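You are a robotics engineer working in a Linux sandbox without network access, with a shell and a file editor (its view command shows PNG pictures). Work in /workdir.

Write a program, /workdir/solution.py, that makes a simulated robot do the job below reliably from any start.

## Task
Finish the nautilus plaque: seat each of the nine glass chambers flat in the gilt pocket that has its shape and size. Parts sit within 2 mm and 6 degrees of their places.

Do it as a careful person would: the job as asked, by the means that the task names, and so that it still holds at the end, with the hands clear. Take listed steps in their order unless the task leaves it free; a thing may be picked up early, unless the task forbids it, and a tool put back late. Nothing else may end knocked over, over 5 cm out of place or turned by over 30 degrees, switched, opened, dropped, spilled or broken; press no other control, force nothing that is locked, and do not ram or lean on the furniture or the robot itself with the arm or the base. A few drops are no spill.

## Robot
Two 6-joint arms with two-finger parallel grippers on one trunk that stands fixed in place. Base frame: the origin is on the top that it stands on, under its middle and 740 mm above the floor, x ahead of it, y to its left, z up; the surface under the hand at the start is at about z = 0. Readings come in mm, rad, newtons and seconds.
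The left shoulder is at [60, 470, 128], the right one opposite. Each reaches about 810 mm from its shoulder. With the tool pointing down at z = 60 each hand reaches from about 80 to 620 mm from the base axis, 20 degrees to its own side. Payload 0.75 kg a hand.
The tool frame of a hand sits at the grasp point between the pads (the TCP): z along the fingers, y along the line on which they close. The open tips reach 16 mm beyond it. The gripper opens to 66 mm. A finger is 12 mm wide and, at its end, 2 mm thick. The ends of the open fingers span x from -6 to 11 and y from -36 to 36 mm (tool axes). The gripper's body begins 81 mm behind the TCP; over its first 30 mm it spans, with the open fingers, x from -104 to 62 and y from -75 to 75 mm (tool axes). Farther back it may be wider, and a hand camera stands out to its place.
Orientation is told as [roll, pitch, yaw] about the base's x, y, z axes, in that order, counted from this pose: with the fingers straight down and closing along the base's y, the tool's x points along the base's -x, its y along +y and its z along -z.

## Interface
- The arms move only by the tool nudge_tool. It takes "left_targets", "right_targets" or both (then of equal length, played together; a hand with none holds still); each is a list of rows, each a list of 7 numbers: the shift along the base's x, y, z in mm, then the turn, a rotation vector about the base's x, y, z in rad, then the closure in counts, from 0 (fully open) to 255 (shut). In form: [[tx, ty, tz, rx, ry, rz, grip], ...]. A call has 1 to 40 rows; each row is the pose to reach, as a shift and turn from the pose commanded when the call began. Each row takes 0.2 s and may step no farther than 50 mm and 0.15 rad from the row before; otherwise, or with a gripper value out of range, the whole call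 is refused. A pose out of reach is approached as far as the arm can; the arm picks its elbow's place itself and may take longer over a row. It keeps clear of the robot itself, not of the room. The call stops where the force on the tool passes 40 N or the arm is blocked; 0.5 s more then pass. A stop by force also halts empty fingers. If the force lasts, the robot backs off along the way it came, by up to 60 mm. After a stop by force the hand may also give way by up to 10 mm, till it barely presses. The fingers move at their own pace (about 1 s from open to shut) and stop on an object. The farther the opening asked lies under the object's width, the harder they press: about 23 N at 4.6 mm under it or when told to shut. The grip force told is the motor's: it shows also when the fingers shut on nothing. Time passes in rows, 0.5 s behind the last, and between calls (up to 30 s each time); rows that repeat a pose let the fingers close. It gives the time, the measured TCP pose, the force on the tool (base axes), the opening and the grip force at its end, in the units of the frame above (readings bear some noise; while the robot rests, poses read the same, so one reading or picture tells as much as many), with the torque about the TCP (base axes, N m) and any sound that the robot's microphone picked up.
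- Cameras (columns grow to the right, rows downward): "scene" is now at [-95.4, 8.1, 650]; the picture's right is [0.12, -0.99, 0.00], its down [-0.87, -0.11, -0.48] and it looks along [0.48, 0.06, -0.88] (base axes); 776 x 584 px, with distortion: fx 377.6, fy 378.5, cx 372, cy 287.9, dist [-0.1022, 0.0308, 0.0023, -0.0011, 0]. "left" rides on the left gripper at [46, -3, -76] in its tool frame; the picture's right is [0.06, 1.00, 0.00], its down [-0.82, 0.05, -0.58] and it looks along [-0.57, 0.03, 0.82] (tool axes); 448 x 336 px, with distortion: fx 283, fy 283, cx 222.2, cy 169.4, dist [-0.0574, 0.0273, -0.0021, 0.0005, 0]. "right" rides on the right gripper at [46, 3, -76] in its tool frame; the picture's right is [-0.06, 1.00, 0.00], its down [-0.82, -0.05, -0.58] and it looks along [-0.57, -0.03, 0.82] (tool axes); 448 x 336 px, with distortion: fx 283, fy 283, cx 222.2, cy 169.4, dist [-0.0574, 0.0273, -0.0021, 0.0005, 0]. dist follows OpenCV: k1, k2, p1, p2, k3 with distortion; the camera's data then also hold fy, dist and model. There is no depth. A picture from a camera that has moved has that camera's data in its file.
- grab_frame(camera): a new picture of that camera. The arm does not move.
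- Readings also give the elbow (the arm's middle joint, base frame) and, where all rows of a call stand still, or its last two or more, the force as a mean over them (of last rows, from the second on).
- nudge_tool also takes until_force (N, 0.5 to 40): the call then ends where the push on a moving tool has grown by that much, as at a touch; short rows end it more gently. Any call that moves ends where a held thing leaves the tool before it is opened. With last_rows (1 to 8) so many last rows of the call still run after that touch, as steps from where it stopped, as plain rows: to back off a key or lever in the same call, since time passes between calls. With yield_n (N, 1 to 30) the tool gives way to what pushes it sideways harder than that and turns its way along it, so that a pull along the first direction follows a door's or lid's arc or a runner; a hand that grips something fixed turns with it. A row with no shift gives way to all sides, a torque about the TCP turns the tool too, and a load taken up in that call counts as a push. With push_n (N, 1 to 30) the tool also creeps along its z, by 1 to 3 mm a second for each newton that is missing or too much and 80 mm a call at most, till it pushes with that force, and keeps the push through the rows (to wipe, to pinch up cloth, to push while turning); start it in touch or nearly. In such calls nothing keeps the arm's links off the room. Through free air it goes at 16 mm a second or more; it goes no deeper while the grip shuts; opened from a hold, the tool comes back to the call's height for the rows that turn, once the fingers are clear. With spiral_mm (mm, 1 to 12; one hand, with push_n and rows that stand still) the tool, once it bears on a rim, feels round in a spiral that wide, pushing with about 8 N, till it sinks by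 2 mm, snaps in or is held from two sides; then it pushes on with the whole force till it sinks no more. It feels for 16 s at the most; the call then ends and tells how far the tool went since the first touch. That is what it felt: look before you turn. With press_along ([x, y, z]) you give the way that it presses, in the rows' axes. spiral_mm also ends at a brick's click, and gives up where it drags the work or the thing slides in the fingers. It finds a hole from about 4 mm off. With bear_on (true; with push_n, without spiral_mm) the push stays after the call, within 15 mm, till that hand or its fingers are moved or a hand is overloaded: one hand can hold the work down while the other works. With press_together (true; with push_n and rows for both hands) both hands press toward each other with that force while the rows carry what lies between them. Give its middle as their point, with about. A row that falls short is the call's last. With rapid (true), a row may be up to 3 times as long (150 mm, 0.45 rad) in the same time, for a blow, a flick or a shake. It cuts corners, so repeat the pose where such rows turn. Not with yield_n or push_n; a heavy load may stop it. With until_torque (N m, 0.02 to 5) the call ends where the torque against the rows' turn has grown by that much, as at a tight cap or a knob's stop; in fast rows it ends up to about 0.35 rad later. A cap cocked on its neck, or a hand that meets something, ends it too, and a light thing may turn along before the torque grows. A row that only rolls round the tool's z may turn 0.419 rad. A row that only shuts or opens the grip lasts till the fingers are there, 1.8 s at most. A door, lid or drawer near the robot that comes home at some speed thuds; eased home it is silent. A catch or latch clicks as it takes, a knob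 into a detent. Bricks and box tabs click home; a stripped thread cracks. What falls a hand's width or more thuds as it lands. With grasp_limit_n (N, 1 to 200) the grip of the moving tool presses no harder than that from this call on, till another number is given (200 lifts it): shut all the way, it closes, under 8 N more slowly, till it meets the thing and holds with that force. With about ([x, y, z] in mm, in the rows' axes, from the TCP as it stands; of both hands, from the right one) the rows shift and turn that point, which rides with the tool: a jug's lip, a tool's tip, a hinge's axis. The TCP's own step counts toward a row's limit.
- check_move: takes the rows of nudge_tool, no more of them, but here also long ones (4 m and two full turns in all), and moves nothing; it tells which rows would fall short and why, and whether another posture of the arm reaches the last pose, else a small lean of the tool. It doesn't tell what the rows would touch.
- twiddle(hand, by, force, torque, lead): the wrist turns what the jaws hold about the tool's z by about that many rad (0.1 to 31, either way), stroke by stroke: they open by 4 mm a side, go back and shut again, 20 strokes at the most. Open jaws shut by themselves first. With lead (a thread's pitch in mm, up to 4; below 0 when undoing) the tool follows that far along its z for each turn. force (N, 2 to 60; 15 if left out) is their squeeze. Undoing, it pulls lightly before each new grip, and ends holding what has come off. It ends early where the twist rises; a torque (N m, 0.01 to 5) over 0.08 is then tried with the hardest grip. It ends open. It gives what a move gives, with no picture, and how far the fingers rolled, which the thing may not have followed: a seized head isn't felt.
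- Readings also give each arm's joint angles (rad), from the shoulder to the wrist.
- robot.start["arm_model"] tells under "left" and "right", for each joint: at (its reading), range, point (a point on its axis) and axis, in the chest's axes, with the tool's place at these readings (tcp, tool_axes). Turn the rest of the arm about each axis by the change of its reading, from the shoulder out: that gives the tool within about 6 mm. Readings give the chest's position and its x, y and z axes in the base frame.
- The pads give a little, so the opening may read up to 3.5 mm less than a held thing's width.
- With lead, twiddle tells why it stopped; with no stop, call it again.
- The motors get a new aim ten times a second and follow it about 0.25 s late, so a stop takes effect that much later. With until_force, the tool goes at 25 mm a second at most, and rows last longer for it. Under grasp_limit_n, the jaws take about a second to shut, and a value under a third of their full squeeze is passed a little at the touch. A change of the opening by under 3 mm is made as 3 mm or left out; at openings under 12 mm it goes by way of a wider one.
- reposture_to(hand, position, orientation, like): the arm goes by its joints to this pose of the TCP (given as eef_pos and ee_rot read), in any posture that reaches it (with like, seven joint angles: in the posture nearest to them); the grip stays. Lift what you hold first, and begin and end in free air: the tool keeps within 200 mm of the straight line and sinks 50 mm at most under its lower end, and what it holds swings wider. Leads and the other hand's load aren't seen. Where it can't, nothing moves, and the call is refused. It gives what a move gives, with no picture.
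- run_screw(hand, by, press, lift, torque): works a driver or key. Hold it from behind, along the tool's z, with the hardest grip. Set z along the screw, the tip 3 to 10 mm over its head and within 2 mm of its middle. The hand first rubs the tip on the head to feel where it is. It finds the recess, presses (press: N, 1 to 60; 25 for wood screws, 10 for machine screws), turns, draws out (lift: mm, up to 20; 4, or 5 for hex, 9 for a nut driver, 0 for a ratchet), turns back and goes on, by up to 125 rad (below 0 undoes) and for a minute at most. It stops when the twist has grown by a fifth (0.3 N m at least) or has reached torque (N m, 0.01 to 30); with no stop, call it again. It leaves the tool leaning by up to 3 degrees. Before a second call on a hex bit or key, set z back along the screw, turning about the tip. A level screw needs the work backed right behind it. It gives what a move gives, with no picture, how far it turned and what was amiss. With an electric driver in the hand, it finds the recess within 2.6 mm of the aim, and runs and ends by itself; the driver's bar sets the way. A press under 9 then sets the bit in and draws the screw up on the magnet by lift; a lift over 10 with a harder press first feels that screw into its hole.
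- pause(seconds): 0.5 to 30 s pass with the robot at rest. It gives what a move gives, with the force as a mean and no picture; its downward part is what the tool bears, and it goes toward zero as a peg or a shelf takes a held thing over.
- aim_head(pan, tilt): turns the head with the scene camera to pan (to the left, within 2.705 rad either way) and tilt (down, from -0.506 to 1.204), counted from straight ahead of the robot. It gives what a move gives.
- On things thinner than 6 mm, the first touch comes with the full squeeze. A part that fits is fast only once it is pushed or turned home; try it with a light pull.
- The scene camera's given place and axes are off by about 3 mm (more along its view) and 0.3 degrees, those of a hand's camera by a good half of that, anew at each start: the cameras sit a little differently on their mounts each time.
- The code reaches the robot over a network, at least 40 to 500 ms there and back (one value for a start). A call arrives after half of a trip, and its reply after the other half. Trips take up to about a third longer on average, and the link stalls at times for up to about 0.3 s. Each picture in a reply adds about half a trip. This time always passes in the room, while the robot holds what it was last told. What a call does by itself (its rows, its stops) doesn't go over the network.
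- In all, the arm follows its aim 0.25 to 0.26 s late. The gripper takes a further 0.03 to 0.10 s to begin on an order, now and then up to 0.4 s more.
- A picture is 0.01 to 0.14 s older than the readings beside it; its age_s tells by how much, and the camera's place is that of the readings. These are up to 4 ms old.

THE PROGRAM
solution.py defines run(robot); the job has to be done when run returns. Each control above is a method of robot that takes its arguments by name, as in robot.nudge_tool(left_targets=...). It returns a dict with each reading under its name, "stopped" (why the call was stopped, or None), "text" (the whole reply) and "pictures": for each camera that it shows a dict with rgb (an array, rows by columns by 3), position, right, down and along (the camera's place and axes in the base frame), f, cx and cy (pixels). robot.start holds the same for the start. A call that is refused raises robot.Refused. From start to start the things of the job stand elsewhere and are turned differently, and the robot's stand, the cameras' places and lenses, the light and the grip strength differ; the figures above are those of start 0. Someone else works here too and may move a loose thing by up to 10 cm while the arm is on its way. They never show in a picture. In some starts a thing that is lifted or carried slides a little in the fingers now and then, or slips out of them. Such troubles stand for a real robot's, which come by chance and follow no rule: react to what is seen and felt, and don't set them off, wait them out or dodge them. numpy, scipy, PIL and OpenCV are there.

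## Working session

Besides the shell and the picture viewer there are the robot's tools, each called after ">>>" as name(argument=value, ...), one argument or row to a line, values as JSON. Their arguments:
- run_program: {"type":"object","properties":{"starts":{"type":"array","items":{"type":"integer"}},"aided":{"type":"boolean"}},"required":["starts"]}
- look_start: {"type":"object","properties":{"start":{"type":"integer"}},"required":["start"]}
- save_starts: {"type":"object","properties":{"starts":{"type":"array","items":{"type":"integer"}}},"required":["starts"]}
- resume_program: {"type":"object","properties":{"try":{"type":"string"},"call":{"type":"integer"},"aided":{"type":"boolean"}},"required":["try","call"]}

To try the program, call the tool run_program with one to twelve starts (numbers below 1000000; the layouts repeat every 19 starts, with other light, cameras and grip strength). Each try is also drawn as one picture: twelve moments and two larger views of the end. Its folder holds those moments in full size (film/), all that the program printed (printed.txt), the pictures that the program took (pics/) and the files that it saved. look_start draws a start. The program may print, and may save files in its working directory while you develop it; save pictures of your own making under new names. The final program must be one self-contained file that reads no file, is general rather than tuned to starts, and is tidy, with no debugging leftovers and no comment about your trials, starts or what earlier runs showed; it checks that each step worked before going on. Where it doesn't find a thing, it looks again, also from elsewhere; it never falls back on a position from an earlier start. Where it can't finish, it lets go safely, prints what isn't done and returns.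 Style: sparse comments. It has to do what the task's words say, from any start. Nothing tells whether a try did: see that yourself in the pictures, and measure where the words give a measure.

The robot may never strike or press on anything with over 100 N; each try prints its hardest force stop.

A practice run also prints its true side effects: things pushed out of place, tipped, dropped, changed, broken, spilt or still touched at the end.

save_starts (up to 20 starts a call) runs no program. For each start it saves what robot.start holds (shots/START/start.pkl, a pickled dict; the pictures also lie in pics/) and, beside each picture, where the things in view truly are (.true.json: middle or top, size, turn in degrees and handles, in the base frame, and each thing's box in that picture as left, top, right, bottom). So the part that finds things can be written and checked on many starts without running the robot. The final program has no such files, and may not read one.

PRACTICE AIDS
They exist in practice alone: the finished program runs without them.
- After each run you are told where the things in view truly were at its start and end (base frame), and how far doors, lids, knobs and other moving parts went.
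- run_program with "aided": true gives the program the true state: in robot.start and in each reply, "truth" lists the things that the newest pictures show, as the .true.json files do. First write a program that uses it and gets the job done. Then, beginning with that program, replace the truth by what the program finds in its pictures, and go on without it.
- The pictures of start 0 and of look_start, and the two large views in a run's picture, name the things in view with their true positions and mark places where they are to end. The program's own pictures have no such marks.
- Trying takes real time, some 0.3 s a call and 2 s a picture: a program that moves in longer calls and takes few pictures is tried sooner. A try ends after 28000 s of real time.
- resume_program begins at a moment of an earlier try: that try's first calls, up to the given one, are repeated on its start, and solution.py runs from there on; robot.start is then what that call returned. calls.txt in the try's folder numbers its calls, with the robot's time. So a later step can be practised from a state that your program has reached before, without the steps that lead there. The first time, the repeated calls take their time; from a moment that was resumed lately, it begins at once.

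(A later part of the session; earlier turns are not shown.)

```bash
cd /workdir/dev; cat p1_geometry.py p2_view.py p3_plaque.py
```

```text
"""Seats the nine glass chambers of the nautilus plaque. Lengths are in mm, poses are 4x4 matrices."""
import copy

import cv2
import numpy as np
from scipy import ndimage
from scipy.optimize import least_squares
from scipy.spatial.transform import Rotation

UP = np.array([0.0, 0.0, 1.0])
DOWNWARD = np.diag([-1.0, 1.0, -1.0])

PLAQUE_HALF = np.array([90.0, 105.0])
FLOOR, RIM = 20.0, 26.0
THICK, BEVEL = 16.0, np.array([1.0, 1.3])
TIP = np.array([4.0, 0.0, 15.7])


# ---------------------------------------------------------------- geometry

def pose(rotation=np.eye(3), origin=(0, 0, 0)):
    rotation, origin = np.asarray(rotation, float), np.asarray(origin, float)
    T = np.zeros(np.broadcast_shapes(rotation.shape[:-2], origin.shape[:-1]) + (4, 4))
    T[..., :3, :3], T[..., :3, 3], T[..., 3, 3] = rotation, origin, 1
    return T


def turn(vector):
    return Rotation.from_rotvec(vector).as_matrix()


def about(axis, degrees):
    return Rotation.from_euler(axis, degrees, degrees=True).as_matrix()


def inverse(T):
    return np.linalg.inv(T)


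def apply(T, points):
    return np.asarray(points) @ np.swapaxes(T[..., :3, :3], -1, -2) + (T[:3, 3] if T.ndim == 2 else T[:, None, :3, 3])


def moved(T, change):
    return pose(turn(change[..., 3:]) @ T[..., :3, :3], T[..., :3, 3] + change[..., :3])


def difference(T, U):
    """The shift and the turn that take U to T."""
    rotation = Rotation.from_matrix(T[..., :3, :3] @ np.swapaxes(U[..., :3, :3], -1, -2))
    return np.concatenate([T[..., :3, 3] - U[..., :3, 3], rotation.as_rotvec()], -1)


def shifted(T, shift):
    return pose(origin=shift) @ T


def length(vector):
    return np.linalg.norm(vector, axis=-1)


def unit(vector):
    return vector / (length(vector)[..., None] + 1e-12)


def tilt(T):
    return np.degrees(np.arccos(np.clip(T[..., 2, 2], -1, 1)))


def bearing(vector):
    return np.degrees(np.arctan2(vector[1], vector[0]))


def levelled(T, height):
    axis = np.cross(T[:3, 2], UP)
    return pose(turn(unit(axis) * np.radians(tilt(T))) @ T[:3, :3], [T[0, 3], T[1, 3], height])


def spiral(radius, start, steps, growth=1.0794):
    steps = np.asarray(steps, float)
    angle = np.radians(start + 37 * steps)
    return (14.33, 0.53) + (radius * growth ** steps)[:, None] * np.stack([np.cos(angle), np.sin(angle)], 1)


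def cell(k):
    """Corners of cell k in the plaque's frame, anticlockwise: side, four outer facets, side, inner chord."""
    inner = spiral(23.68, -109.94, [k, k + 1])
    return np.vstack([inner[0], spiral(51.36, -103.01, k + np.linspace(0, 1, 5)), inner[1]])


def inward(outline):
    along = unit(np.roll(outline, -1, 0) - outline)
    return np.stack([-along[:, 1], along[:, 0]], 1)


def inset(outline, distance):
    after = inward(outline)
    before = np.roll(after, 1, 0)
    return outline + distance * (before + after) / (1 + (before * after).sum(1))[:, None]


def prism(outline, low, high):
    return np.vstack([np.c_[outline, np.full(len(outline), z)] for z in (low, high)])


class Chamber:
    """A chamber's shape. Its frame lies midway on the line of grip: y from the chord to the arc, z up."""

    def __init__(self, k):
        outline = inset(cell(k), 2.58)
        outward = inward(outline)[-1]
        chord = (outline[0] + outline[-1]) / 2
        self.width = ((outline - chord) @ outward).max()
        self.seat = pose(about('z', bearing(outward) - 90), [*(chord + outward * self.width / 2), FLOOR + THICK / 2])
        self.outline = (outline - self.seat[:2, 3]) @ self.seat[:2, :2]
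        self.corners = prism(self.outline, -THICK / 2, THICK / 2)
        self.normals = np.vstack([np.c_[-inward(self.outline), np.zeros(7)], -UP, UP])
        self.depths = (self.corners @ self.normals.T).max(0)
        moments = cv2.moments(self.outline.astype(np.float32))
        self.middle = np.array([moments['m10'], moments['m01'], 0]) / moments['m00']
        self.radius = length(self.corners - self.middle).max()
        # The grip by the two slanting sides: its heading, its middle and its width.
        across = unit(self.normals[5] - self.normals[0])
        along = np.cross(across, UP)
        ends = self.corners[[0, 1, 6, 5]] @ along
        station = (ends[[0, 2]].max() + ends[[1, 3]].min()) / 2
        sides = (self.depths[[0, 5]] - (station + 5) * self.normals[[0, 5]] @ along) / (self.normals[[0, 5]] @ across)
        self.sideways = bearing(across) - 90, station * along + sides.mean() * across, np.ptp(sides)


CHAMBERS = [Chamber(k) for k in range(9)]


def finger(width, side):
    """Corners of a finger in the tool's frame; the first five run along its outline as the hand's camera sees it."""
    points = np.array([[-8, 0, -25], [-1.2, 0, 15.7], [9.1, 0, 15.7], [9.1, 0.6, 15.7], [17.1, 19, -25],
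                       [17.1, 0, -25], [-8, 19, -25], [-1.2, 0.6, 15.7]])
    return (points + [0, width / 2, 0]) * [1, side, 1]


# ---------------------------------------------------------------- pictures

def picture_pose(picture):
    axes = np.array([picture['right'], picture['down'], picture['along']], float).T
    return pose(Rotation.from_matrix(axes).as_matrix(), picture['position'])


def sample(image, pixels):
    flat = np.ascontiguousarray(pixels, np.float32).reshape(-1, 2)
    rows = np.pad(flat, ((0, -len(flat) % 512), (0, 0))).reshape(-1, 512, 2)
    values = cv2.remap(image, rows, None, cv2.INTER_LINEAR, borderMode=cv2.BORDER_REPLICATE)
    return values.reshape((-1,) + image.shape[2:])[:len(flat)].reshape(pixels.shape[:-1] + image.shape[2:])


def blur(image, sigma):
    return cv2.GaussianBlur(image, (0, 0), sigma)


def disc(radius):
    return cv2.getStructuringElement(cv2.MORPH_ELLIPSE, (2 * radius + 1,) * 2)


class View:
    """A picture, the pose of its camera, and a mask of the pixels that show what is looked for."""

    def __init__(self, picture, camera):
        self.camera = camera
        self.rgb = np.asarray(picture['rgb'], np.float32)
        self.focal = np.array([picture['f'], picture.get('fy', picture['f'])], float)
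        self.centre = np.array([picture['cx'], picture['cy']], float)
        self.distortion = np.array(picture.get('dist', np.zeros(5)), float)
        self.smooth = blur(self.rgb, 0.6)
        self.log = np.log(self.smooth + 12)
        self.frame = np.pad(np.ones(np.subtract(self.rgb.shape[:2], 4), np.float32), 2)
        self.clear = self.frame.copy()
        self.lowest = -np.inf

    def project(self, points):
        local = (points - self.camera[:3, 3]) @ self.camera[:3, :3]
        depth = np.maximum(local[..., 2], 1)
        x, y = np.clip(local[..., 0] / depth, -1.6, 1.6), np.clip(local[..., 1] / depth, -1.6, 1.6)
        k1, k2, p1, p2, k3 = self.distortion
        r2 = x * x + y * y
        gain = 1 + r2 * (k1 + r2 * (k2 + r2 * k3))
        return np.stack([x * gain + 2 * p1 * x * y + p2 * (r2 + 2 * x * x),
                         y * gain + p1 * (r2 + 2 * y * y) + 2 * p2 * x * y], -1) * self.focal + self.centre

    def without(self, bodies=(), margin=0, fingers=True):
        """A copy with the pixels of convex bodies masked as well."""
        view = copy.copy(self)
        mask = np.zeros(self.clear.shape, np.uint8)
        for points in bodies:
            cv2.fillConvexPoly(mask, cv2.convexHull(np.round(self.project(points) * 8).astype(np.int32)), 1, shift=3)
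        view.clear = (self.clear if fingers else self.frame) * (1 - cv2.dilate(mask, disc(margin)))
        return view

    def from_above(self, image, centre, half, step, height):
        """The picture laid onto a level plane (rows along x, columns along y), and where it is valid."""
        xs, ys = (c + np.arange(-h, h + 1e-6, step) for c, h in zip(centre, np.broadcast_to(half, 2)))
        grid = np.stack(np.meshgrid(xs, ys, [height], indexing='ij'), -1)[:, :, 0]
        pixels = self.project(grid)
        ahead = (grid - self.camera[:3, 3]) @ self.camera[:3, 2] > 10
        return sample(image, pixels), (sample(self.clear, pixels) > 0.99) & ahead, grid

    def across(self, points, tangents, outward):
        """Pixels of points on edges, and the edges' normals in the picture, signed like outward."""
        pixels = self.project(points)
        along = self.project(points + tangents) - pixels
        normals = unit(np.stack([-along[..., 1], along[..., 0]], -1))
        sign = np.sign(((self.project(points + outward) - pixels) * normals).sum(-1))
        return pixels, normals * sign[..., None], length(along)

    def slopes(self, points, normals, pivot):
        """How far edge points go along their normals, in pixels, as the body shifts and turns about pivot."""
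        local = (points - self.camera[:3, 3]) @ self.camera[:3, :3]
        depth = np.maximum(local[..., 2:], 1)
        flat = normals * self.focal / depth
        slope = np.concatenate([flat, -(flat * local[..., :2]).sum(-1, keepdims=True) / depth], -1)
        slope = slope @ self.camera[:3, :3].T
        return np.concatenate([slope, np.cross(points - pivot, slope)], -1)


def peak(response, steps, merit=None):
    """Place and merit of the best inner maximum along the last axis; its height is its merit unless one is given."""
    inner = response[..., 1:-1]
    inner = np.where((inner >= response[..., :-2]) & (inner >= response[..., 2:]), inner if merit is None else merit[..., 1:-1], 0)
    best = (inner * (1 - 0.4 * (steps[1:-1] / steps[-1]) ** 2)).argmax(-1)[..., None]
    a, b, c = (np.take_along_axis(response, best + i, -1)[..., 0] for i in range(3))
    fraction = np.clip((a - c) / (2 * np.minimum(a - 2 * b + c, -1e-9)), -0.5, 0.5)
    return steps[best[..., 0] + 1] + fraction * (steps[1] - steps[0]), np.take_along_axis(inner, best, -1)[..., 0]


def robust_step(slopes, offsets, weights, scale, stiffness, pull):
    """The change of pose that best meets the measured edge offsets and a prior, ignoring outliers."""
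    change = np.zeros(slopes.shape[:-2] + (6,))
    for width in (3 * scale, 1.5 * scale, scale, scale):
        miss = offsets - (slopes @ change[..., None])[..., 0]
        weighted = np.swapaxes(slopes * (weights / (1 + (miss / width) ** 2) / scale ** 2)[..., None], -1, -2)
        change = np.linalg.solve(weighted @ slopes + stiffness,
                                 weighted @ offsets[..., None] + stiffness @ pull[..., None])[..., 0]
    return change


def stiffness_of(shift, degrees, axes=np.eye(3)):
    spread = np.r_[np.broadcast_to(shift, 3), np.radians(np.broadcast_to(degrees, 3))]
    frame = np.kron(np.eye(2), axes)
    return frame @ np.diag(spread ** -2.0) @ frame.T


def fit_fingers(view, tool, width):
    """The shift, in the tool's axes, of the fingers as the picture shows them; None if they aren't seen well."""
    rows = []
    for side in (1, -1):
        corners = finger(width, side)
        for a, b, fractions, outward in ((1, 2, np.linspace(0.2, 0.8, 6), (0, -side, 0)),
                                         (1, 0, np.linspace(0.06, 0.6, 10), (0, -side, 0)),
                                         (3, 4, np.linspace(0.06, 0.5, 10), (1, 0, 0))):
            rows += [(corners[a] + (corners[b] - corners[a]) * u, unit(corners[b] - corners[a]), outward) for u in fractions]
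    points, tangents, outward = (np.array(column, float) for column in zip(*rows))
    image = blur(view.rgb.max(2), 0.6)
    seen = tool
    for reach in (14, 8, 4, 2, 2):
        placed = apply(seen, points)
        pixels, across, _ = view.across(placed, tangents @ tool[:3, :3].T, outward @ tool[:3, :3].T)
        steps = np.arange(-reach - 1, reach + 1.01, 0.5)
        values = sample(image, pixels[:, None] + across[:, None] * steps[:, None])
        offsets, strength = peak((values[:, 2:] - values[:, :-2]) * (values[:, :-2] < 150), steps[1:-1])
        seen = moved(seen, robust_step(view.slopes(placed, across, seen[:3, 3]), offsets, 1.0 * (strength > 8),
                                       0.2 + reach / 6, stiffness_of(3, 1e-3), difference(tool, seen)))
    if np.mean((strength > 8) & (abs(offsets) < 1)) < 0.7:
        return None
    return (seen[:3, 3] - tool[:3, 3]) @ tool[:3, :3]


# ---------------------------------------------------------------- the plaque

def plaque_edges():
    """Points on the plaque's edges. Each has a profile of three points, of which one bounds it in a picture."""
    inner_face = np.array([(1.82, FLOOR + 0.5), (1.82, 24.7), (1.0, RIM)])
    outer_face = np.array([(0, FLOOR), (0, RIM), (0, RIM)])
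    slab = np.array([(-1, FLOOR), (-0.3, FLOOR - 0.3), (0, FLOOR - 1)])
    wire = np.array([(1.15, FLOOR), (1.0, FLOOR + 0.5), (0.75, FLOOR + 0.85)])
    rows = []

    def add(a, b, fractions, normal, profile, kind):
        for u in fractions:
            rows.append((np.c_[a + (b - a) * u + profile[:, :1] * normal, profile[:, 1]], [*normal, 0], kind))

    for k in range(9):
        outline = cell(k)
        for e, normal in enumerate(inward(outline)):
            a, b = outline[e], outline[(e + 1) % 7]
            fractions = np.linspace(0.22, 0.8, 8) if e in (0, 5) else np.linspace(0.3, 0.7, 4 if e == 6 else 3)
            add(a, b, fractions, normal, inner_face, k)
            if e not in (0, 5) or (k, e) in ((0, 0), (8, 5)):
                add(a, b, fractions, -normal, outer_face, 9)
    curl = spiral(22.56, -109.94, np.linspace(-13.4, -0.5, 27), 1.1344)
    for a, b, normal in zip(curl, curl[1:], inward(curl)):
        for side in (1, -1):
            add(a, b, [0.5], side * normal, wire, 9)
    outline = PLAQUE_HALF * [(1, 1), (-1, 1), (-1, -1), (1, -1)]
    for e, normal in enumerate(inward(outline)):
        add(outline[e], outline[(e + 1) % 4], np.linspace(0.05, 0.95, 16), -normal, slab, 10)
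    return [np.array(column) for column in zip(*rows)]


PLAQUE_EDGES = plaque_edges()


def gilt(view):
    return np.ascontiguousarray(view.log @ np.float32([0.5, 0.5, -1]))


def search_plaque(view, guess, reach, turns, scales=(1.0,), step=1.0):
    """Matches the pattern of the gilt walls; gives the best pose near the guess."""
    centre = guess[:3, 3]
    walls, valid, _ = view.from_above(gilt(view), centre[:2], 110 + np.asarray(reach), step, 24.0)
    walls = cv2.morphologyEx(walls, cv2.MORPH_TOPHAT, disc(int(round(4.5 / step))))
    walls = blur(np.minimum(walls, 0.5) * cv2.erode(valid.astype(np.uint8), disc(2)), 0.8)
    walls -= blur(walls, 6 / step)
    size = int(round(220 / step)) + 1
    best = None
    for angle in bearing(guess[:3, 0]) + np.asarray(turns, float):
        for scale in scales:
            pattern = np.zeros((size, size), np.float32)
            for k in range(9):
                line = (scale * cell(k) @ about('z', angle)[:2, :2].T + 110)[:, ::-1] / step
                cv2.polylines(pattern, [np.round(line * 16).astype(np.int32)], True, 1, 1, cv2.LINE_8, 4)
            match = cv2.matchTemplate(walls, pattern, cv2.TM_CCORR) / np.sqrt(pattern.sum())
            if best is None or match.max() > best[0]:
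                best = match.max(), angle, scale, np.unravel_index(match.argmax(), match.shape)
    _, angle, scale, index = best
    seen = np.array([*(centre[:2] + np.array(index) * step - reach), 24.0])
    eye = view.camera[:3, 3]
    return pose(about('z', angle), eye + (seen - eye) / scale - 24 * UP)


def fit_plaque(view, plaque, ranges, stiffness):
    """Refines the plaque's pose on its edges; gives it, and the number and the share of edges that agree."""
    profiles, normals, kinds = PLAQUE_EDGES
    image = blur(view.rgb @ np.float32([0.5, 0.5, -1.1]), 0.6)
    prior = plaque
    for reach in ranges:
        outward = normals @ plaque[:3, :3].T
        points = apply(plaque, profiles)
        _, across, _ = view.across(points[:, 0], np.cross(outward, UP), outward)
        bound = (view.project(points) * across[:, None]).sum(2).argmax(1)
        points = points[np.arange(len(points)), bound]
        steps = np.arange(-reach - 1, reach + 1.01, 0.5)
        lines = view.project(points)[:, None] + across[:, None] * steps[:, None]
        values = sample(image, lines)
        clear = sample(view.clear, lines) > 0.9
        clear = clear[:, :-2] & clear[:, 2:]
        offsets, strength = peak((values[:, :-2] - values[:, 2:]) * np.where(kinds == 10, -1, 1)[:, None] * clear, steps[1:-1])
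        facing = ((view.camera[:3, 3] - points) * outward).sum(1)
        shown = clear[:, abs(steps[1:-1]) <= reach / 2].all(1) & ((kinds < 10) | (facing < -5))
        weights = shown * np.clip(strength / 5 - 0.5, 0, 1)
        plaque = moved(plaque, robust_step(view.slopes(points, across, plaque[:3, 3]), offsets, weights,
                                           0.2 + reach / 6, stiffness, difference(prior, plaque)))
    agreeing = int(((weights > 0.3) & (abs(offsets) < 0.9)).sum())
    return plaque, agreeing, agreeing / max(shown.sum(), 1)
```

```bash
cd /workdir/dev; cat p4_chambers.py p5_arm.py; cat p9_debug.py
```

```text
# ---------------------------------------------------------------- the chambers

# log(red / green) and log(blue / green) in neutral light
HUES = np.array([(-0.80, -0.07), (-0.85, -0.07), (-0.83, -0.06), (-0.64, 0.16), (-0.38, 0.10),
                 (-0.41, -0.20), (-0.19, -0.20), (0.0, -0.07), (0.27, -0.60)])
WOOD = np.array([0.33, -0.47])
WHITE, AMBER = 7, 8


def chroma(view):
    return view.log[..., [0, 2]] - view.log[..., 1:2]


def off_hue(colours, hue, palest, deepest):
    amount = np.clip(colours @ hue / (hue @ hue), palest, deepest)
    return length(colours - amount[..., None] * hue)


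def colour_cast(view):
    """The tint of light and camera, judged by the wood in the picture."""
    colours = chroma(view)[::4, ::4][view.clear[::4, ::4] > 0]
    wood = colours[(off_hue(colours, WOOD, 0.4, 1.3) < 0.09)]
    side = unit(WOOD[::-1] * (1, -1))
    return side * np.median(wood @ side) if len(wood) > 300 else np.zeros(2)


def likeness(view, k):
    """How much each pixel looks like chamber k, from 0 to 1."""
    colours = blur(chroma(view), 0.7) - colour_cast(view)
    own = off_hue(colours, HUES[k], 0.7 if k == AMBER else 0.45, 1.6)
    wood = off_hue(colours, WOOD, 0.35 if k == WHITE else 0.25, 1.6)
    like = np.clip(0.5 + (wood - own) / (0.07 if k == AMBER else 0.12), 0, 1) * np.clip(2 - own / 0.1, 0, 1)
    brightness = view.log[..., 1] - np.median(view.log[..., 1][view.clear > 0])
    return (like * np.clip((brightness + (0.3 if k == WHITE else 1.6)) / 0.3, 0, 1)).astype(np.float32)


def chamber_edges():
    """Points on a chamber's edges: two corners, the fraction between them, two faces, the share of the edge,
    and the point across the side face."""
    rows = []
    for e, count in enumerate((6, 2, 2, 2, 2, 6, 3)):
        following = (e + 1) % 7
        for u in (np.arange(count) + 0.7) / (count + 0.4):
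            rows += [(e, following, u, e, 7, 1 / count, len(rows) + 1), (e + 7, following + 7, u, e, 8, 1 / count, len(rows))]
        for u in (0.25, 0.5, 0.75):
            rows.append((e, e + 7, u, (e - 1) % 7, e, 1 / 3, len(rows)))
    return [np.array(column) for column in zip(*rows)]


CHAMBER_EDGES = chamber_edges()
CORNERS = np.array([chamber.corners for chamber in CHAMBERS])
NORMALS = np.array([chamber.normals for chamber in CHAMBERS])


def measure_chambers(view, like, kinds, poses, reach):
    """Seeks the edges of posed chambers within reach pixels; like tells which pixels have their colour."""
    first, second, fraction, face_a, face_b, share, twin = CHAMBER_EDGES
    corners = apply(poses, CORNERS[kinds])
    faces = NORMALS[kinds] @ np.swapaxes(poses[:, :3, :3], 1, 2)
    edges = corners[:, second] - corners[:, first]
    points = corners[:, first] + edges * fraction[:, None]
    sight = view.camera[:3, 3] - points
    a, b = (faces[:, face_a] * unit(sight)).sum(-1), (faces[:, face_b] * unit(sight)).sum(-1)
    breadth = np.minimum(a, b) * THICK * view.focal[0] / length(sight)
    sharp = (faces[:, face_a] * faces[:, face_b]).sum(-1) < 0.9
    rim, crease = a * b < 0, sharp & (breadth > np.where((face_b > 6) & (a < b), 3, max(reach, 3)))
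    shoulder = (rim * np.sign((a + b) * b))[..., None]
    points -= (BEVEL[face_b % 2] / 2 * (face_b > 6))[:, None] * ((1 - shoulder) * faces[:, face_a] + (1 + shoulder) * faces[:, face_b])
    pixels, across, scale = view.across(points, unit(edges), faces[:, face_a] + faces[:, face_b])
    across *= np.where(crease, np.sign((across * across[:, twin]).sum(-1)), 1)[..., None]

    step = max(0.5, reach / 7)
    gap = 2 if step < 0.8 else 1
    steps = step * np.arange(-int(reach / step) - 1 - 2 * gap, int(reach / step) + 2 + 2 * gap)
    used = (rim | crease) & (points[..., 2] > view.lowest)
    lines = pixels[used][:, None] + across[used][:, None] * steps[:, None]
    colour, like, clear = (sample(layer, lines) for layer in (view.smooth, like, view.clear))
    inside, outside = like[:, :-4 * gap], like[:, 4 * gap:]
    fitting = np.maximum(inside - outside, np.where(rim[used][:, None], 0.25 * inside, 0.6 * np.maximum(inside, outside)))
    clear = np.minimum(clear[:, gap:-3 * gap], clear[:, 3 * gap:-gap])
    contrast, response = np.zeros((2,) + used.shape + clear.shape[1:], np.float32)
    contrast[used] = length((colour[:, 3 * gap:-gap] - colour[:, gap:-3 * gap]) / (colour.mean(1, keepdims=True) + 12))
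    response[used] = contrast[used] / (contrast[used] + 0.12) * (0.15 + 0.85 * fitting) * clear

    # The two edges of a narrow side face are sought together, lest one be taken for the other.
    narrow = crease & used & used[:, twin] & (breadth < reach + 1)
    narrow |= narrow[:, twin]
    for layer in (contrast, response):
        layer[narrow] = (layer[narrow] + layer[:, twin][narrow]) / 2
    offsets, strength, span = np.zeros((3,) + used.shape)
    offsets[used], strength[used] = peak(contrast[used], steps[2 * gap:-2 * gap], response[used])
    span[used] = clear[:, clear.shape[1] // 2] > 0.9
    return view.slopes(points, across, poses[:, None, :3, 3]), offsets, strength, span * scale * length(edges) * share, crease


def fit_chambers(views, colour, kinds, poses, schedule, stiffness, anchored=False):
    """Refines many guesses at once. schedule lists (reach in pixels, guesses kept). Gives kinds, poses, scores, best first."""
    kinds, priors = np.asarray(kinds), poses
    likes = [likeness(view, colour) for view in views]
    for reach, keep in schedule:
        measured = [measure_chambers(view, like, kinds, poses, reach) for view, like in zip(views, likes)]
        slopes, offsets, strength, span, crease = (np.concatenate(column, 1) for column in zip(*measured))
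        span, strength = span * np.where(crease, 0.7, 1), np.minimum(strength / 0.4, 1)
        pull = difference(priors, poses) if anchored else np.zeros((len(poses), 6))
        change = robust_step(slopes, offsets, strength ** 2 * span / 12, 0.25 + reach / 6, stiffness, pull)
        miss = offsets - (slopes @ change[..., None])[..., 0]
        agreement = strength * np.exp(-0.5 * (miss / (0.5 + reach / 8)) ** 2)
        scores = ((agreement - 0.3 * crease) * span).sum(1) / ((span * ~crease).sum(1) + 20)
        order = np.argsort(-scores)[:keep]
        kinds, poses, priors, scores = kinds[order], moved(poses, change)[order], priors[order], scores[order]
    return kinds, poses, scores


def resting_guesses(kinds, spot):
    """Poses of chambers lying on each of their faces, turned all ways, with their middles at a spot."""
    all_kinds, poses = [], []
    for k in kinds:
        chamber = CHAMBERS[k]
        for face in (7, 8, 0, 2, 5, 6):
            rest = Rotation.align_vectors([-UP], [chamber.normals[face]])[0].as_matrix()
            rotations = about('z', np.arange(0, 360, 15 if face == 7 else 20)[:, None]) @ rest
            poses.append(pose(rotations, spot - rotations @ chamber.middle))
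            all_kinds += [k] * len(rotations)
    return np.array(all_kinds), np.concatenate(poses)


def colour_spots(views, k, centre, half, height, step=2.0):
    """Places that look like chamber k, as (strength, point), strongest first."""
    total = count = 0
    for view in views:
        like, valid, grid = view.from_above(likeness(view, k), centre, half, step, height)
        total, count = total + like * valid, count + valid
    like = (total / np.maximum(count, 1)).astype(np.float32)
    size = CHAMBERS[k].width / step
    response = blur(like, 0.28 * size) - 0.7 * blur(like, 0.9 * size)
    tops = (response == ndimage.maximum_filter(response, int(size))) & (response > 0.08)
    return sorted(zip(response[tops], grid[tops]), key=lambda spot: -spot[0])


def identify(views, colour, kinds, spot):
    """The number and pose of the chamber that the views show near spot, or None if they leave doubt."""
    kinds, poses = resting_guesses(kinds, spot)
    schedule = [(16, 500), (14, 500), (11, 300), (9, 150), (7, 80), (6, 60), (5, 40), (4, 30), (3, 20), (3, 20), (2, 20), (2, 20)]
    kinds, poses, scores = fit_chambers(views, colour, kinds, poses, schedule, stiffness_of((4, 4, 1.5), (5, 5, 15)))
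    corners = apply(poses, CORNERS[kinds])
    inner = 0.45 * corners.mean(1, keepdims=True) + 0.55 * corners
    filled = np.max([sample(likeness(view, colour), view.project(inner)).mean(1) for view in views], 0)
    scores = scores - 0.05 * np.maximum(-2 - corners[..., 2].min(1), 0) - np.maximum(0.6 - filled, 0)
    best = scores.argmax()
    k, chamber = int(kinds[best]), poses[best]
    apart = difference(poses, chamber)
    rivals = scores[(kinds != k) | (length(apart[:, :3]) > 6) | (length(apart[:, 3:]) > 0.35)]
    if scores[best] < (0.6 if len(views) < 3 else 0.5) or (rivals > scores[best] - 0.06).any():
        return None
    if tilt(chamber) < 7:
        _, flat, score = fit_chambers(views, colour, [k], levelled(chamber, chamber[2, 3])[None], [(3, 1), (2, 1), (2, 1)],
                                      stiffness_of(3, (0.01, 0.01, 5)))
        chamber = flat[0] if score[0] > scores[best] - 0.08 else chamber
    return k, chamber


def fit_seated(views, k, seat):
    """The pose and score of chamber k at its pocket, whether it lies in it or rides on the rim."""
    changes = np.array([[0, 0, 0, 0, 0, 0], [0, 0, 6, 0, 0, 0]]
                       + [[way * x, way * y, 3, y * lean, -x * lean, 0] for x, y in ((1, 0), (0, 1), (-1, 0), (0, -1))
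                          for way, lean in ((2, 0.12), (3, 0.25))], float)
    _, poses, scores = fit_chambers(views, k, [k] * 10, moved(seat, changes), [(r, 10) for r in (6, 4, 3, 2, 2)], stiffness_of(2, 5))
    return poses[0], scores[0]


def offsets_on(*axes):
    """All changes of pose that combine the given values of their six parts."""
    return np.stack(np.meshgrid(*axes, *[0.0] * (6 - len(axes))), -1).reshape(-1, 6)


def fit_lying(view, k, chamber):
    """The pose and score of a chamber in a close view, given a guess that is good to a few mm."""
    leeway = 0.3 if tilt(chamber) < 4 else 1.5
    guesses = moved(chamber, offsets_on(*[np.linspace(-3, 3, 5)] * 2))
    _, poses, scores = fit_chambers([view], k, [k] * len(guesses), guesses, [(5, 25), (4, 12), (3, 6), (2, 6), (2, 6)],
                                    stiffness_of((3, 3, 1), (leeway, leeway, 3)), anchored=True)
    return poses[0], scores[0]


def fit_held(view, k, tool, held, leeway):
    """The pose and score of a held chamber. That it slid or turned between the pads must show clearly."""
    slides, fits = (np.linspace(-8, 8, 9), 0, [-3, 0, 3]), []
    for changes, spread, doubt in ((offsets_on([-1, 0, 1], 0, [-1, 0, 1]), leeway, 0), (offsets_on(*slides), leeway, 0.1),
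                                   (offsets_on(*slides, 0, [-0.3, -0.15, 0.15, 0.3]), 8, 0.22)):
        _, poses, scores = fit_chambers([view], k, [k] * len(changes), tool @ moved(held, changes),
                                        [(6, 40), (5, 20), (4, 10), (3, 6), (2, 6), (2, 6)],
                                        stiffness_of((2, 0.5, 1.5), (0.3, spread, 1.5), tool[:3, :3]), anchored=True)
        fits.append((scores[0] - doubt, poses[0], scores[0]))
    return max(fits, key=lambda fit: fit[0])[1:]


def squared(held, grip):
    """A chamber's pose in the tool's frame once the jaws have centred it and squared it to the planned grip."""
    twist = np.cross(held[:3, :3] @ grip[:3, 1], [0, 1, 0])
    held = pose(turn(unit(twist) * np.arcsin(min(length(twist), 1))) @ held[:3, :3], held[:3, 3])
    return shifted(held, [0, -(held @ grip)[1, 3], 0])


# ---------------------------------------------------------------- the arms

JOINTS = [0, 1, 3, 4, 5, 6]
# A joint rests within PLAY of its command less SAG (rad, at 450 mm reach; second rows: per 100 mm more).
SAG = np.array([[0, -18, -7, 0, -1, 0], [0, -5, 0, 0, 0, 0]]) * 1e-3
PLAY = np.array([[2.9, 13, 7.1, 1.5, 3.1, 2.6], [0, 2.9, 0, 0, 0, 0]]) * 1e-3
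LEAST_STEP = np.array([0.8, 2, 1.2, 1.2, 1.2, 2]) * 1e-3
USABLE = np.array([(-2.9, 2.9), (-1.5, 1.1), (0.5, 2.95), (-1.6, 1.6), (0.25, 2.08), (-2.9, 2.9)])
TURNING_ROOM = 205.0  # nearer to its shoulder the hand cannot turn freely
OPEN = 66.0


class Trouble(Exception):
    pass


class Arm:
    """One arm. Poses are true ones: the joint offsets and the camera's mount are found by calibrate."""

    def __init__(self, robot, side):
        self.robot, self.side = robot, side
        start = robot.start
        model = start['arm_model'][side]
        chest = pose(np.array(start['chest axes']).T, start['chest position'])
        self.at = np.array(model['at'])[JOINTS]
        self.points = apply(chest, np.array(model['point'])[JOINTS])
        self.axes = unit(np.array(model['axis'])[JOINTS] @ chest[:3, :3].T)
        self.rest = chest @ pose(Rotation.from_matrix(np.array(model['tool_axes']).T).as_matrix(), model['tcp'])
        self.shoulder = self.points[1]
        self.offsets, self.shift = np.zeros(6), np.zeros(3)
        self.grip, self.held, self.load = 0, None, np.empty((0, 3))
        self.read(start)
        self.command, self.unsure = self.joints + 0.77 * self.give(self.joints)[0], False
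        self.mount = inverse(self.tool) @ picture_pose(start['pictures'][side])

    def forward(self, joints):
        rotation, origin, axes, points = np.eye(3), np.zeros(3), [], []
        for axis, point, step in zip(self.axes, self.points, turn(self.axes * (joints - self.at)[:, None])):
            axes.append(rotation @ axis)
            points.append(rotation @ point + origin)
            origin = origin + rotation @ (point - step @ point)
            rotation = rotation @ step
        T = pose(rotation, origin) @ self.rest
        return T, np.vstack([np.cross(axes, T[:3, 3] - points).T, np.transpose(axes)])

    def read(self, reply):
        """Takes a reply's readings. The position is read more finely than the joints, so it refines them."""
        joints = np.array(reply[self.side + '_joint angles'])[JOINTS]
        T, jacobian = self.forward(joints)
        self.joints = joints + np.linalg.pinv(jacobian[:3], 1e-2) @ (reply[self.side + '_eef_pos'] - T[:3, 3])
        self.width = reply[self.side + '_width']

    def tool_at(self, joints):
        return shifted(self.forward(joints + self.offsets)[0], self.shift)

    @property
    def tool(self):
        return self.tool_at(self.joints)

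    def solve(self, target, joints):
        for _ in range(40):
            T, jacobian = self.forward(joints + self.offsets)
            step = np.linalg.lstsq(jacobian, difference(target, shifted(T, self.shift)), rcond=None)[0]
            joints = joints + step * min(1, 0.4 / (abs(step).max() + 1e-12))
            if abs(step).max() < 1e-5:
                return joints
        return None

    def joints_for(self, target, slack=0.0):
        """Joint readings that put the tool at target in the usual posture, or None."""
        seed = np.array([self.at[0], 0, 1.7, 0, 1.4, 0])
        swing = bearing(target[:3, 3] - self.shoulder) - bearing(self.tool_at(seed)[:3, 3] - self.shoulder)
        seed[0] += np.radians((swing + 180) % 360 - 180) * self.axes[0, 2]
        roll = self.tool_at(seed)[:3, :3].T @ target[:3, :3]
        seed[5] = np.arctan2(roll[1, 0] - roll[0, 1], roll[0, 0] + roll[1, 1]) * (self.axes[5] @ self.rest[:3, 2])
        joints = self.solve(target, seed)
        if joints is None:
            return None
        joints[5] = (joints[5] + np.pi) % (2 * np.pi) - np.pi
        return joints if ((joints > USABLE[:, 0] - slack) & (joints < USABLE[:, 1] + slack)).all() else None

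    def rows(self, commands):
        now, rows, before = self.forward(self.command)[0], [], np.zeros(3)
        for command in commands:
            change = difference(self.forward(command)[0], now)
            before = min((change[3:], change[3:] - 2 * np.pi * unit(change[3:])), key=lambda way: length(way - before))
            rows.append([*map(float, change[:3]), *map(float, before), self.grip])
        return rows

    def ask(self, control, rows, **options):
        try:
            return control(**{self.side + '_targets': rows}, **options)
        except self.robot.Refused as refusal:
            raise Trouble(f'a move was refused: {refusal}') from refusal

    def off_base(self, T):
        way = (T[:3, 3] - self.shoulder) * [1, 1, 0]
        return shifted(T, unit(way) * max(0, TURNING_ROOM - length(way)))

    def reaches(self, *targets):
        """Whether the arm gets to each target in turn, clear of the robot itself."""
        start = self.joints_for(self.off_base(self.tool), 0.3)
        goals = [self.joints_for(target) for target in (self.off_base(targets[0]), *targets)]
        if any(goal is None for goal in goals):
            return False
        start = self.joints if start is None else start
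        path = [*np.linspace(start, goals[0], int(abs(goals[0] - start).max() / 0.6) + 2), *goals[1:]]
        return not any('fall short' in key for key in self.ask(self.robot.check_move, self.rows(path)))

    def give(self, joints):
        far = [1, (length((self.forward(joints)[0][:3, 3] - self.shoulder)[:2]) - 450) / 100]
        return far @ SAG, far @ PLAY

    def send(self, commands, learn, **options):
        """Plays joint commands; tells whether they ran to their end. learn is the weight given to the miss."""
        expected, width = self.joints, self.width
        for command in commands:
            sag, play = self.give(command)
            expected = np.clip(expected, command - sag - play, command - sag + play)
        reply = self.ask(self.robot.nudge_tool, self.rows(commands), **options)
        self.read(reply)
        miss = self.joints - expected
        if reply['stopped']:
            self.command = self.joints + self.give(self.joints)[0]
        else:
            self.command = commands[-1] + miss * (1 if self.unsure or learn and abs(miss).max() > 0.03 else learn)
        self.unsure = bool(reply['stopped'])
        if self.held is not None and self.width < width - 5:
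            self.held, self.load = None, np.empty((0, 3))
            raise Trouble('it slipped out of the fingers')
        return not reply['stopped']

    def follow(self, path, learn, **options):
        """Takes the joints along a path, leading each by its sag and its friction."""
        sag, play = self.give(self.joints)
        reached, side, commands = self.joints, np.clip((self.command - sag - self.joints) / play, -1, 1), [self.command]
        for joints in path:
            step = joints - reached
            moving = (abs(step) > LEAST_STEP) | (step * side > 0) & (abs(side) == 1)
            reached, side = np.where(moving, joints, reached), np.where(moving, np.sign(step), np.clip(side, -0.5, 0.5))
            sag, play = self.give(joints)
            command = reached + sag + side * play
            jump = difference(self.forward(command)[0], self.forward(commands[-1])[0])
            commands += list(np.linspace(commands[-1], command, int(max(length(jump[:3]) / 44, length(jump[3:]) / 0.135)) + 2)[1:])
        commands.append(commands[-1])
        while len(commands) > 1:
            swept = np.cumsum(abs(np.diff(commands, axis=0))[:, [0, 3, 4, 5]].sum(1))
            count = min(40, int(np.searchsorted(swept, 2.8)))
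            if not self.send(commands[1:count + 1], learn if count == len(swept) else 0, **options):
                return False
            commands = commands[count:]
        return True

    def line(self, target, pace=40.0, learn=0.25, **options):
        """Goes straight to target at up to pace mm a row; tells whether it was not stopped."""
        start, goal = self.joints, self.joints_for(target, 0.2)
        if goal is None:
            raise Trouble('a pose is out of reach')
        origin, sweep = self.tool[:3, 3], abs(goal - start)
        count = int(1.6 * max(length(target[:3, 3] - origin) / pace, sweep[3:].sum() / 0.125, (sweep[3:].sum() + sweep[0]) / 0.135)) + 2
        path = []
        for u in (1 - np.cos(np.linspace(0, np.pi, count + 1)[1:])) / 2:
            between = start + (goal - start) * u
            joints = self.solve(pose(self.tool_at(between)[:3, :3], origin + (target[:3, 3] - origin) * u), between)
            path.append(between if joints is None else joints)
        return self.follow(path, learn, **options)

    def go(self, target, pace=40.0, learn=0.25):
        if not self.line(target, pace, learn):
            raise Trouble('the arm was stopped on its way')

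    def rise(self, height, pace):
        """Goes up by height; where that is out of reach, it draws in towards the shoulder as well."""
        inwards = unit((self.shoulder - self.tool[:3, 3]) * [1, 1, 0])
        targets = [shifted(self.tool, UP * height + inwards * way) for way in (0, 5, 10, 20, 35, 60)]
        self.go(next((target for target in targets if self.joints_for(target, 0.05) is not None), targets[0]), pace)

    def settle(self, target, across=0.7, along=1.0, steps=3):
        for _ in range(steps):
            error = difference(target, self.tool)
            if length(error[:2]) < across and abs(error[2]) < along and length(error[3:]) < 0.015:
                return
            self.go(target, 5, learn=0.7)

    def trim(self, target):
        """Corrects sideways with the wrist alone, whose joints stick far less than the heavy ones."""
        weights = np.array([1, 1, 0.1, 10, 10, 60])
        for _ in range(3):
            error = difference(target, self.tool)
            if length(error[:2]) < 0.5 and abs(error[5]) < 0.015:
                return
            jacobian = self.forward(self.joints + self.offsets)[1][:, 3:]
            change = np.r_[0, 0, 0, np.linalg.lstsq(jacobian * weights[:, None], error * weights, rcond=None)[0]]
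            self.follow([self.joints + change / 2, self.joints + change], 0.7)

    def hold(self, k, held):
        self.held, self.load = held, apply(held, CHAMBERS[k].corners)

    def open_to(self, width):
        self.held, self.load = None, np.empty((0, 3))
        self.grip = int(round(255 * np.clip(1 - width / OPEN, 0, 1)))
        self.read(self.ask(self.robot.nudge_tool, [[0, 0, 0, 0, 0, 0, self.grip]] * 2))

    def look(self):
        tool = self.tool
        view = View(self.robot.grab_frame(camera=self.side)['pictures'][self.side], tool @ self.mount)
        view.clear[160:][ndimage.binary_opening(view.rgb[160:].max(2) < 45, iterations=4)] = 0
        fingers = [finger(self.width, side) for side in (1, -1)]
        return view.without([apply(tool, np.vstack([f, 1.4 * f[[0, 4]] - 0.4 * f[[1, 3]]])) for f in fingers], 2)

    def calibrate(self, sightings, plaque):
        """Fits the joint offsets to sightings (joints, plaque's pose in the camera's frame) of the plaque."""
        def misses(x):
            self.offsets, self.shift = x[:6], x[6:9]
            self.mount = mount @ pose(turn(x[9:12]), x[12:])
            seen = [difference(self.tool_at(joints) @ self.mount @ relative, plaque) for joints, relative in sightings]
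            return np.r_[np.ravel(np.array(seen) / [0.35, 0.35, 0.35, 0.004, 0.004, 0.003]),
                         x / [0.025, 0.015, 0.015, 0.04, 0.04, 0.07, 8, 8, 1, 0.003, 0.003, 0.003, 0.3, 0.3, 0.3]]

        mount = self.mount
        fit = least_squares(misses, np.r_[self.offsets, self.shift, np.zeros(6)], x_scale='jac')
        return abs(misses(fit.x)[:-15]).max()




import pickle, traceback, time
np.set_printoptions(suppress=True, linewidth=200, precision=2)
LOG, TXT, CTX = [], [], dict(n=0, t=0, truth=None, k=None)
def say(*a): TXT.append(f"[{CTX['n']} {CTX['t']:.0f}s] " + ' '.join(str(x) for x in a))
class Spy:
    def __init__(s, r): s.r = r; s.start = r.start; s.Refused = r.Refused
    def __getattr__(s, name):
        def call(**kw):
            try: reply = getattr(s.r, name)(**kw)
            except s.r.Refused as e: say('REFUSED', name, e); raise
            if len(PICS) > 330: raise SystemError('too many pictures')
            CTX['n'] += 1; CTX['t'] = reply.get('time_s', CTX['t'])
            if name == 'grab_frame': CTX['truth'] = reply.get('truth')
            if reply.get('stopped'): say('  stopped', name, reply['stopped'], kw.get('until_force'))
            if name == 'check_move' and 'fall short' in reply['text']: say('  check', reply['text'][:160])
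            for line in reply.get('text', '').splitlines():
                if 'sound' in line or 'fell short' in line: say('  TEXT', line[:200])
            if name == 'nudge_tool': CTX['force'] = {x: reply[x + '_force'] for x in ('left', 'right')}
            return reply
        return call
_vinit = View.__init__
def vinit(s, picture, camera):
    _vinit(s, picture, camera); s.id = len(PICS); PICS.append(dict(pic=picture, n=CTX['n'], truth=CTX['truth']))
PICS = []; View.__init__ = vinit
def pack(v): return (v.id, v.camera.copy(), np.packbits(v.clear > 0), v.lowest)
def wrap(owner, name, after):
    f = getattr(owner, name) if not isinstance(owner, dict) else owner[name]
    def g(*a, **kw):
        try: r = f(*a, **kw)
        except Trouble as e: say(name, 'TROUBLE', e); raise
        after(r, *a, **kw); return r
    if isinstance(owner, dict): owner[name] = g
    else: setattr(owner, name, g)
SIZES = [(26, 27), (29, 37), (32, 36), (41, 33), (48, 34), (38, 43), (44, 58), (50, 52), (66, 52)]
def true(k):
    for t in CTX['truth'] or []:
        if t['name'].endswith('chamber') and tuple(int(v) for v in t['size'][:2]) == SIZES[k]: return 'T %s %s %s' % ([int(v) for v in t['centre']], t['yaw'], t.get('tilt'))
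    return ''
def deg(d): return np.r_[d[:3], np.degrees(d[3:])]
def a_fit(r, views, colour, kinds, poses, schedule, stiffness, anchored=False):
    import sys
    LOG.append(dict(kind=sys._getframe(2).f_code.co_name, n=CTX['n'], views=[pack(v) for v in views], k=int(r[0][0]), pose=r[1][0], score=r[2][0], prior=poses[0], many=len(poses)))
    CTX.setdefault('scores', []).append(round(float(r[2][0]), 2))
def scores(): return CTX.pop('scores', [])
wrap(globals(), 'fit_chambers', a_fit)
def a_pl(r, view, plaque, ranges, stiffness):
    LOG.append(dict(kind='plaque', n=CTX['n'], views=[pack(view)], pose=r[0], prior=plaque, score=r[2], count=r[1]))
    say('   plaque pic', view.id, r[1], round(r[2], 2), deg(difference(r[0], plaque)))
wrap(globals(), 'fit_plaque', a_pl)
def a_id(r, views, colour, kinds, spot):
    LOG.append(dict(kind='identify_call', n=CTX['n'], views=[pack(v) for v in views], colour=colour, kinds=kinds, spot=spot, result=r))
    say(' identify pics', [v.id for v in views], kinds, scores(), None if r is None else (r[0], r[1][:3, 3], round(float(tilt(r[1])), 1), 'low', round(float(apply(r[1], CORNERS[r[0]])[:, 2].min()), 1)))
wrap(globals(), 'identify', a_id)
wrap(globals(), 'fit_seated', lambda r, views, k, seat: say(' seated?', k, [v.id for v in views], scores(), deg(difference(r[0], seat)), true(k)))
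wrap(Arm, 'calibrate', lambda r, s, *a: say(' cal', s.side, round(r, 1), np.degrees(s.offsets), s.shift))
wrap(Arm, 'settle', lambda r, s, target, *a, **kw: say('   settled', deg(difference(s.tool, target))))
_trim = Arm.trim
def trim(s, target):
    q, e = s.joints, deg(difference(s.tool, target)); _trim(s, target); say('   trimmed', e, '->', deg(difference(s.tool, target)), ((s.joints - q) * 1e3).round())
Arm.trim = trim
wrap(Arm, 'line', lambda r, s, target, pace=40, learn=0.25, **kw: say('   line', r, pace, learn, deg(difference(s.tool, target)), CTX['force'][s.side]))
wrap(Arm, 'open_to', lambda r, s, w: w == 0 and say('  shut', s.width))
wrap(Job, 'recheck', lambda r, s, arm, k, c: say('  recheck pic', len(PICS) - 1, scores(), deg(difference(r, c)), 'tip', apply(inverse(r) @ arm.tool, TIP), true(k)))
wrap(Job, 'in_hand', lambda r, s, arm, view, k, *a: (r := arm.held) is None or say('  in_hand pic', view.id, scores(), 'at', r[:3, 3] - TIP, 'pitch %.1f' % np.degrees(np.arcsin(r[0, 2])), 'vs seat', deg(difference(arm.tool @ r, s.seat_pose(k))), arm.width, true(k)))
wrap(Job, 'choose_grip', lambda r, s, arm, k, c: say(' grip', arm.side, k, r[0][:3, 0], r[0][:3, 2], round(r[1], 1), r[2]))
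wrap(Job, 'fits_seat', lambda r, s, *a: r or say(' does not fit seat'))
wrap(Job, 'survey', lambda r, s, *a: say('survey', r[:2, 3], round(bearing(r[:3, 0])), {k: [p[:2].round().tolist() for p in v[:3]] for k, v in s.spots.items() if k not in s.seated}))
wrap(Job, 'examine', lambda r, s, arm, k, spot: r or say(' examine failed', k, spot))
for name in ('pick', 'insert', 'set_down', 'refind_plaque', 'inspect'):
    wrap(Job, name, lambda r, s, *a, name=name: say(name.upper(), r if name == 'insert' else sorted(s.seated) if name == 'inspect' else ''))
wrap(Job, 'seat', lambda r, s, k: say('=========== done with', k, k in s.seated))
wrap(Arm, 'look', lambda r, s: PICS[-1].update(side=s.side, read=s.forward(s.joints)[0], tool=s.tool, width=s.width, joints=s.joints))
_run = run
def run(robot):
    t0 = time.time()
    try: _run(Spy(robot))
    except Exception: say(traceback.format_exc()); print(traceback.format_exc()[-600:])
    finally:
        open('trace.txt', 'w').write('\n'.join(TXT) + '\n')
        pickle.dump((PICS, LOG), open('log.pkl', 'wb'))
        print('calls', CTX['n'], 'pics', len(PICS), 'sim', round(CTX['t']), 'real', round(time.time() - t0))
```

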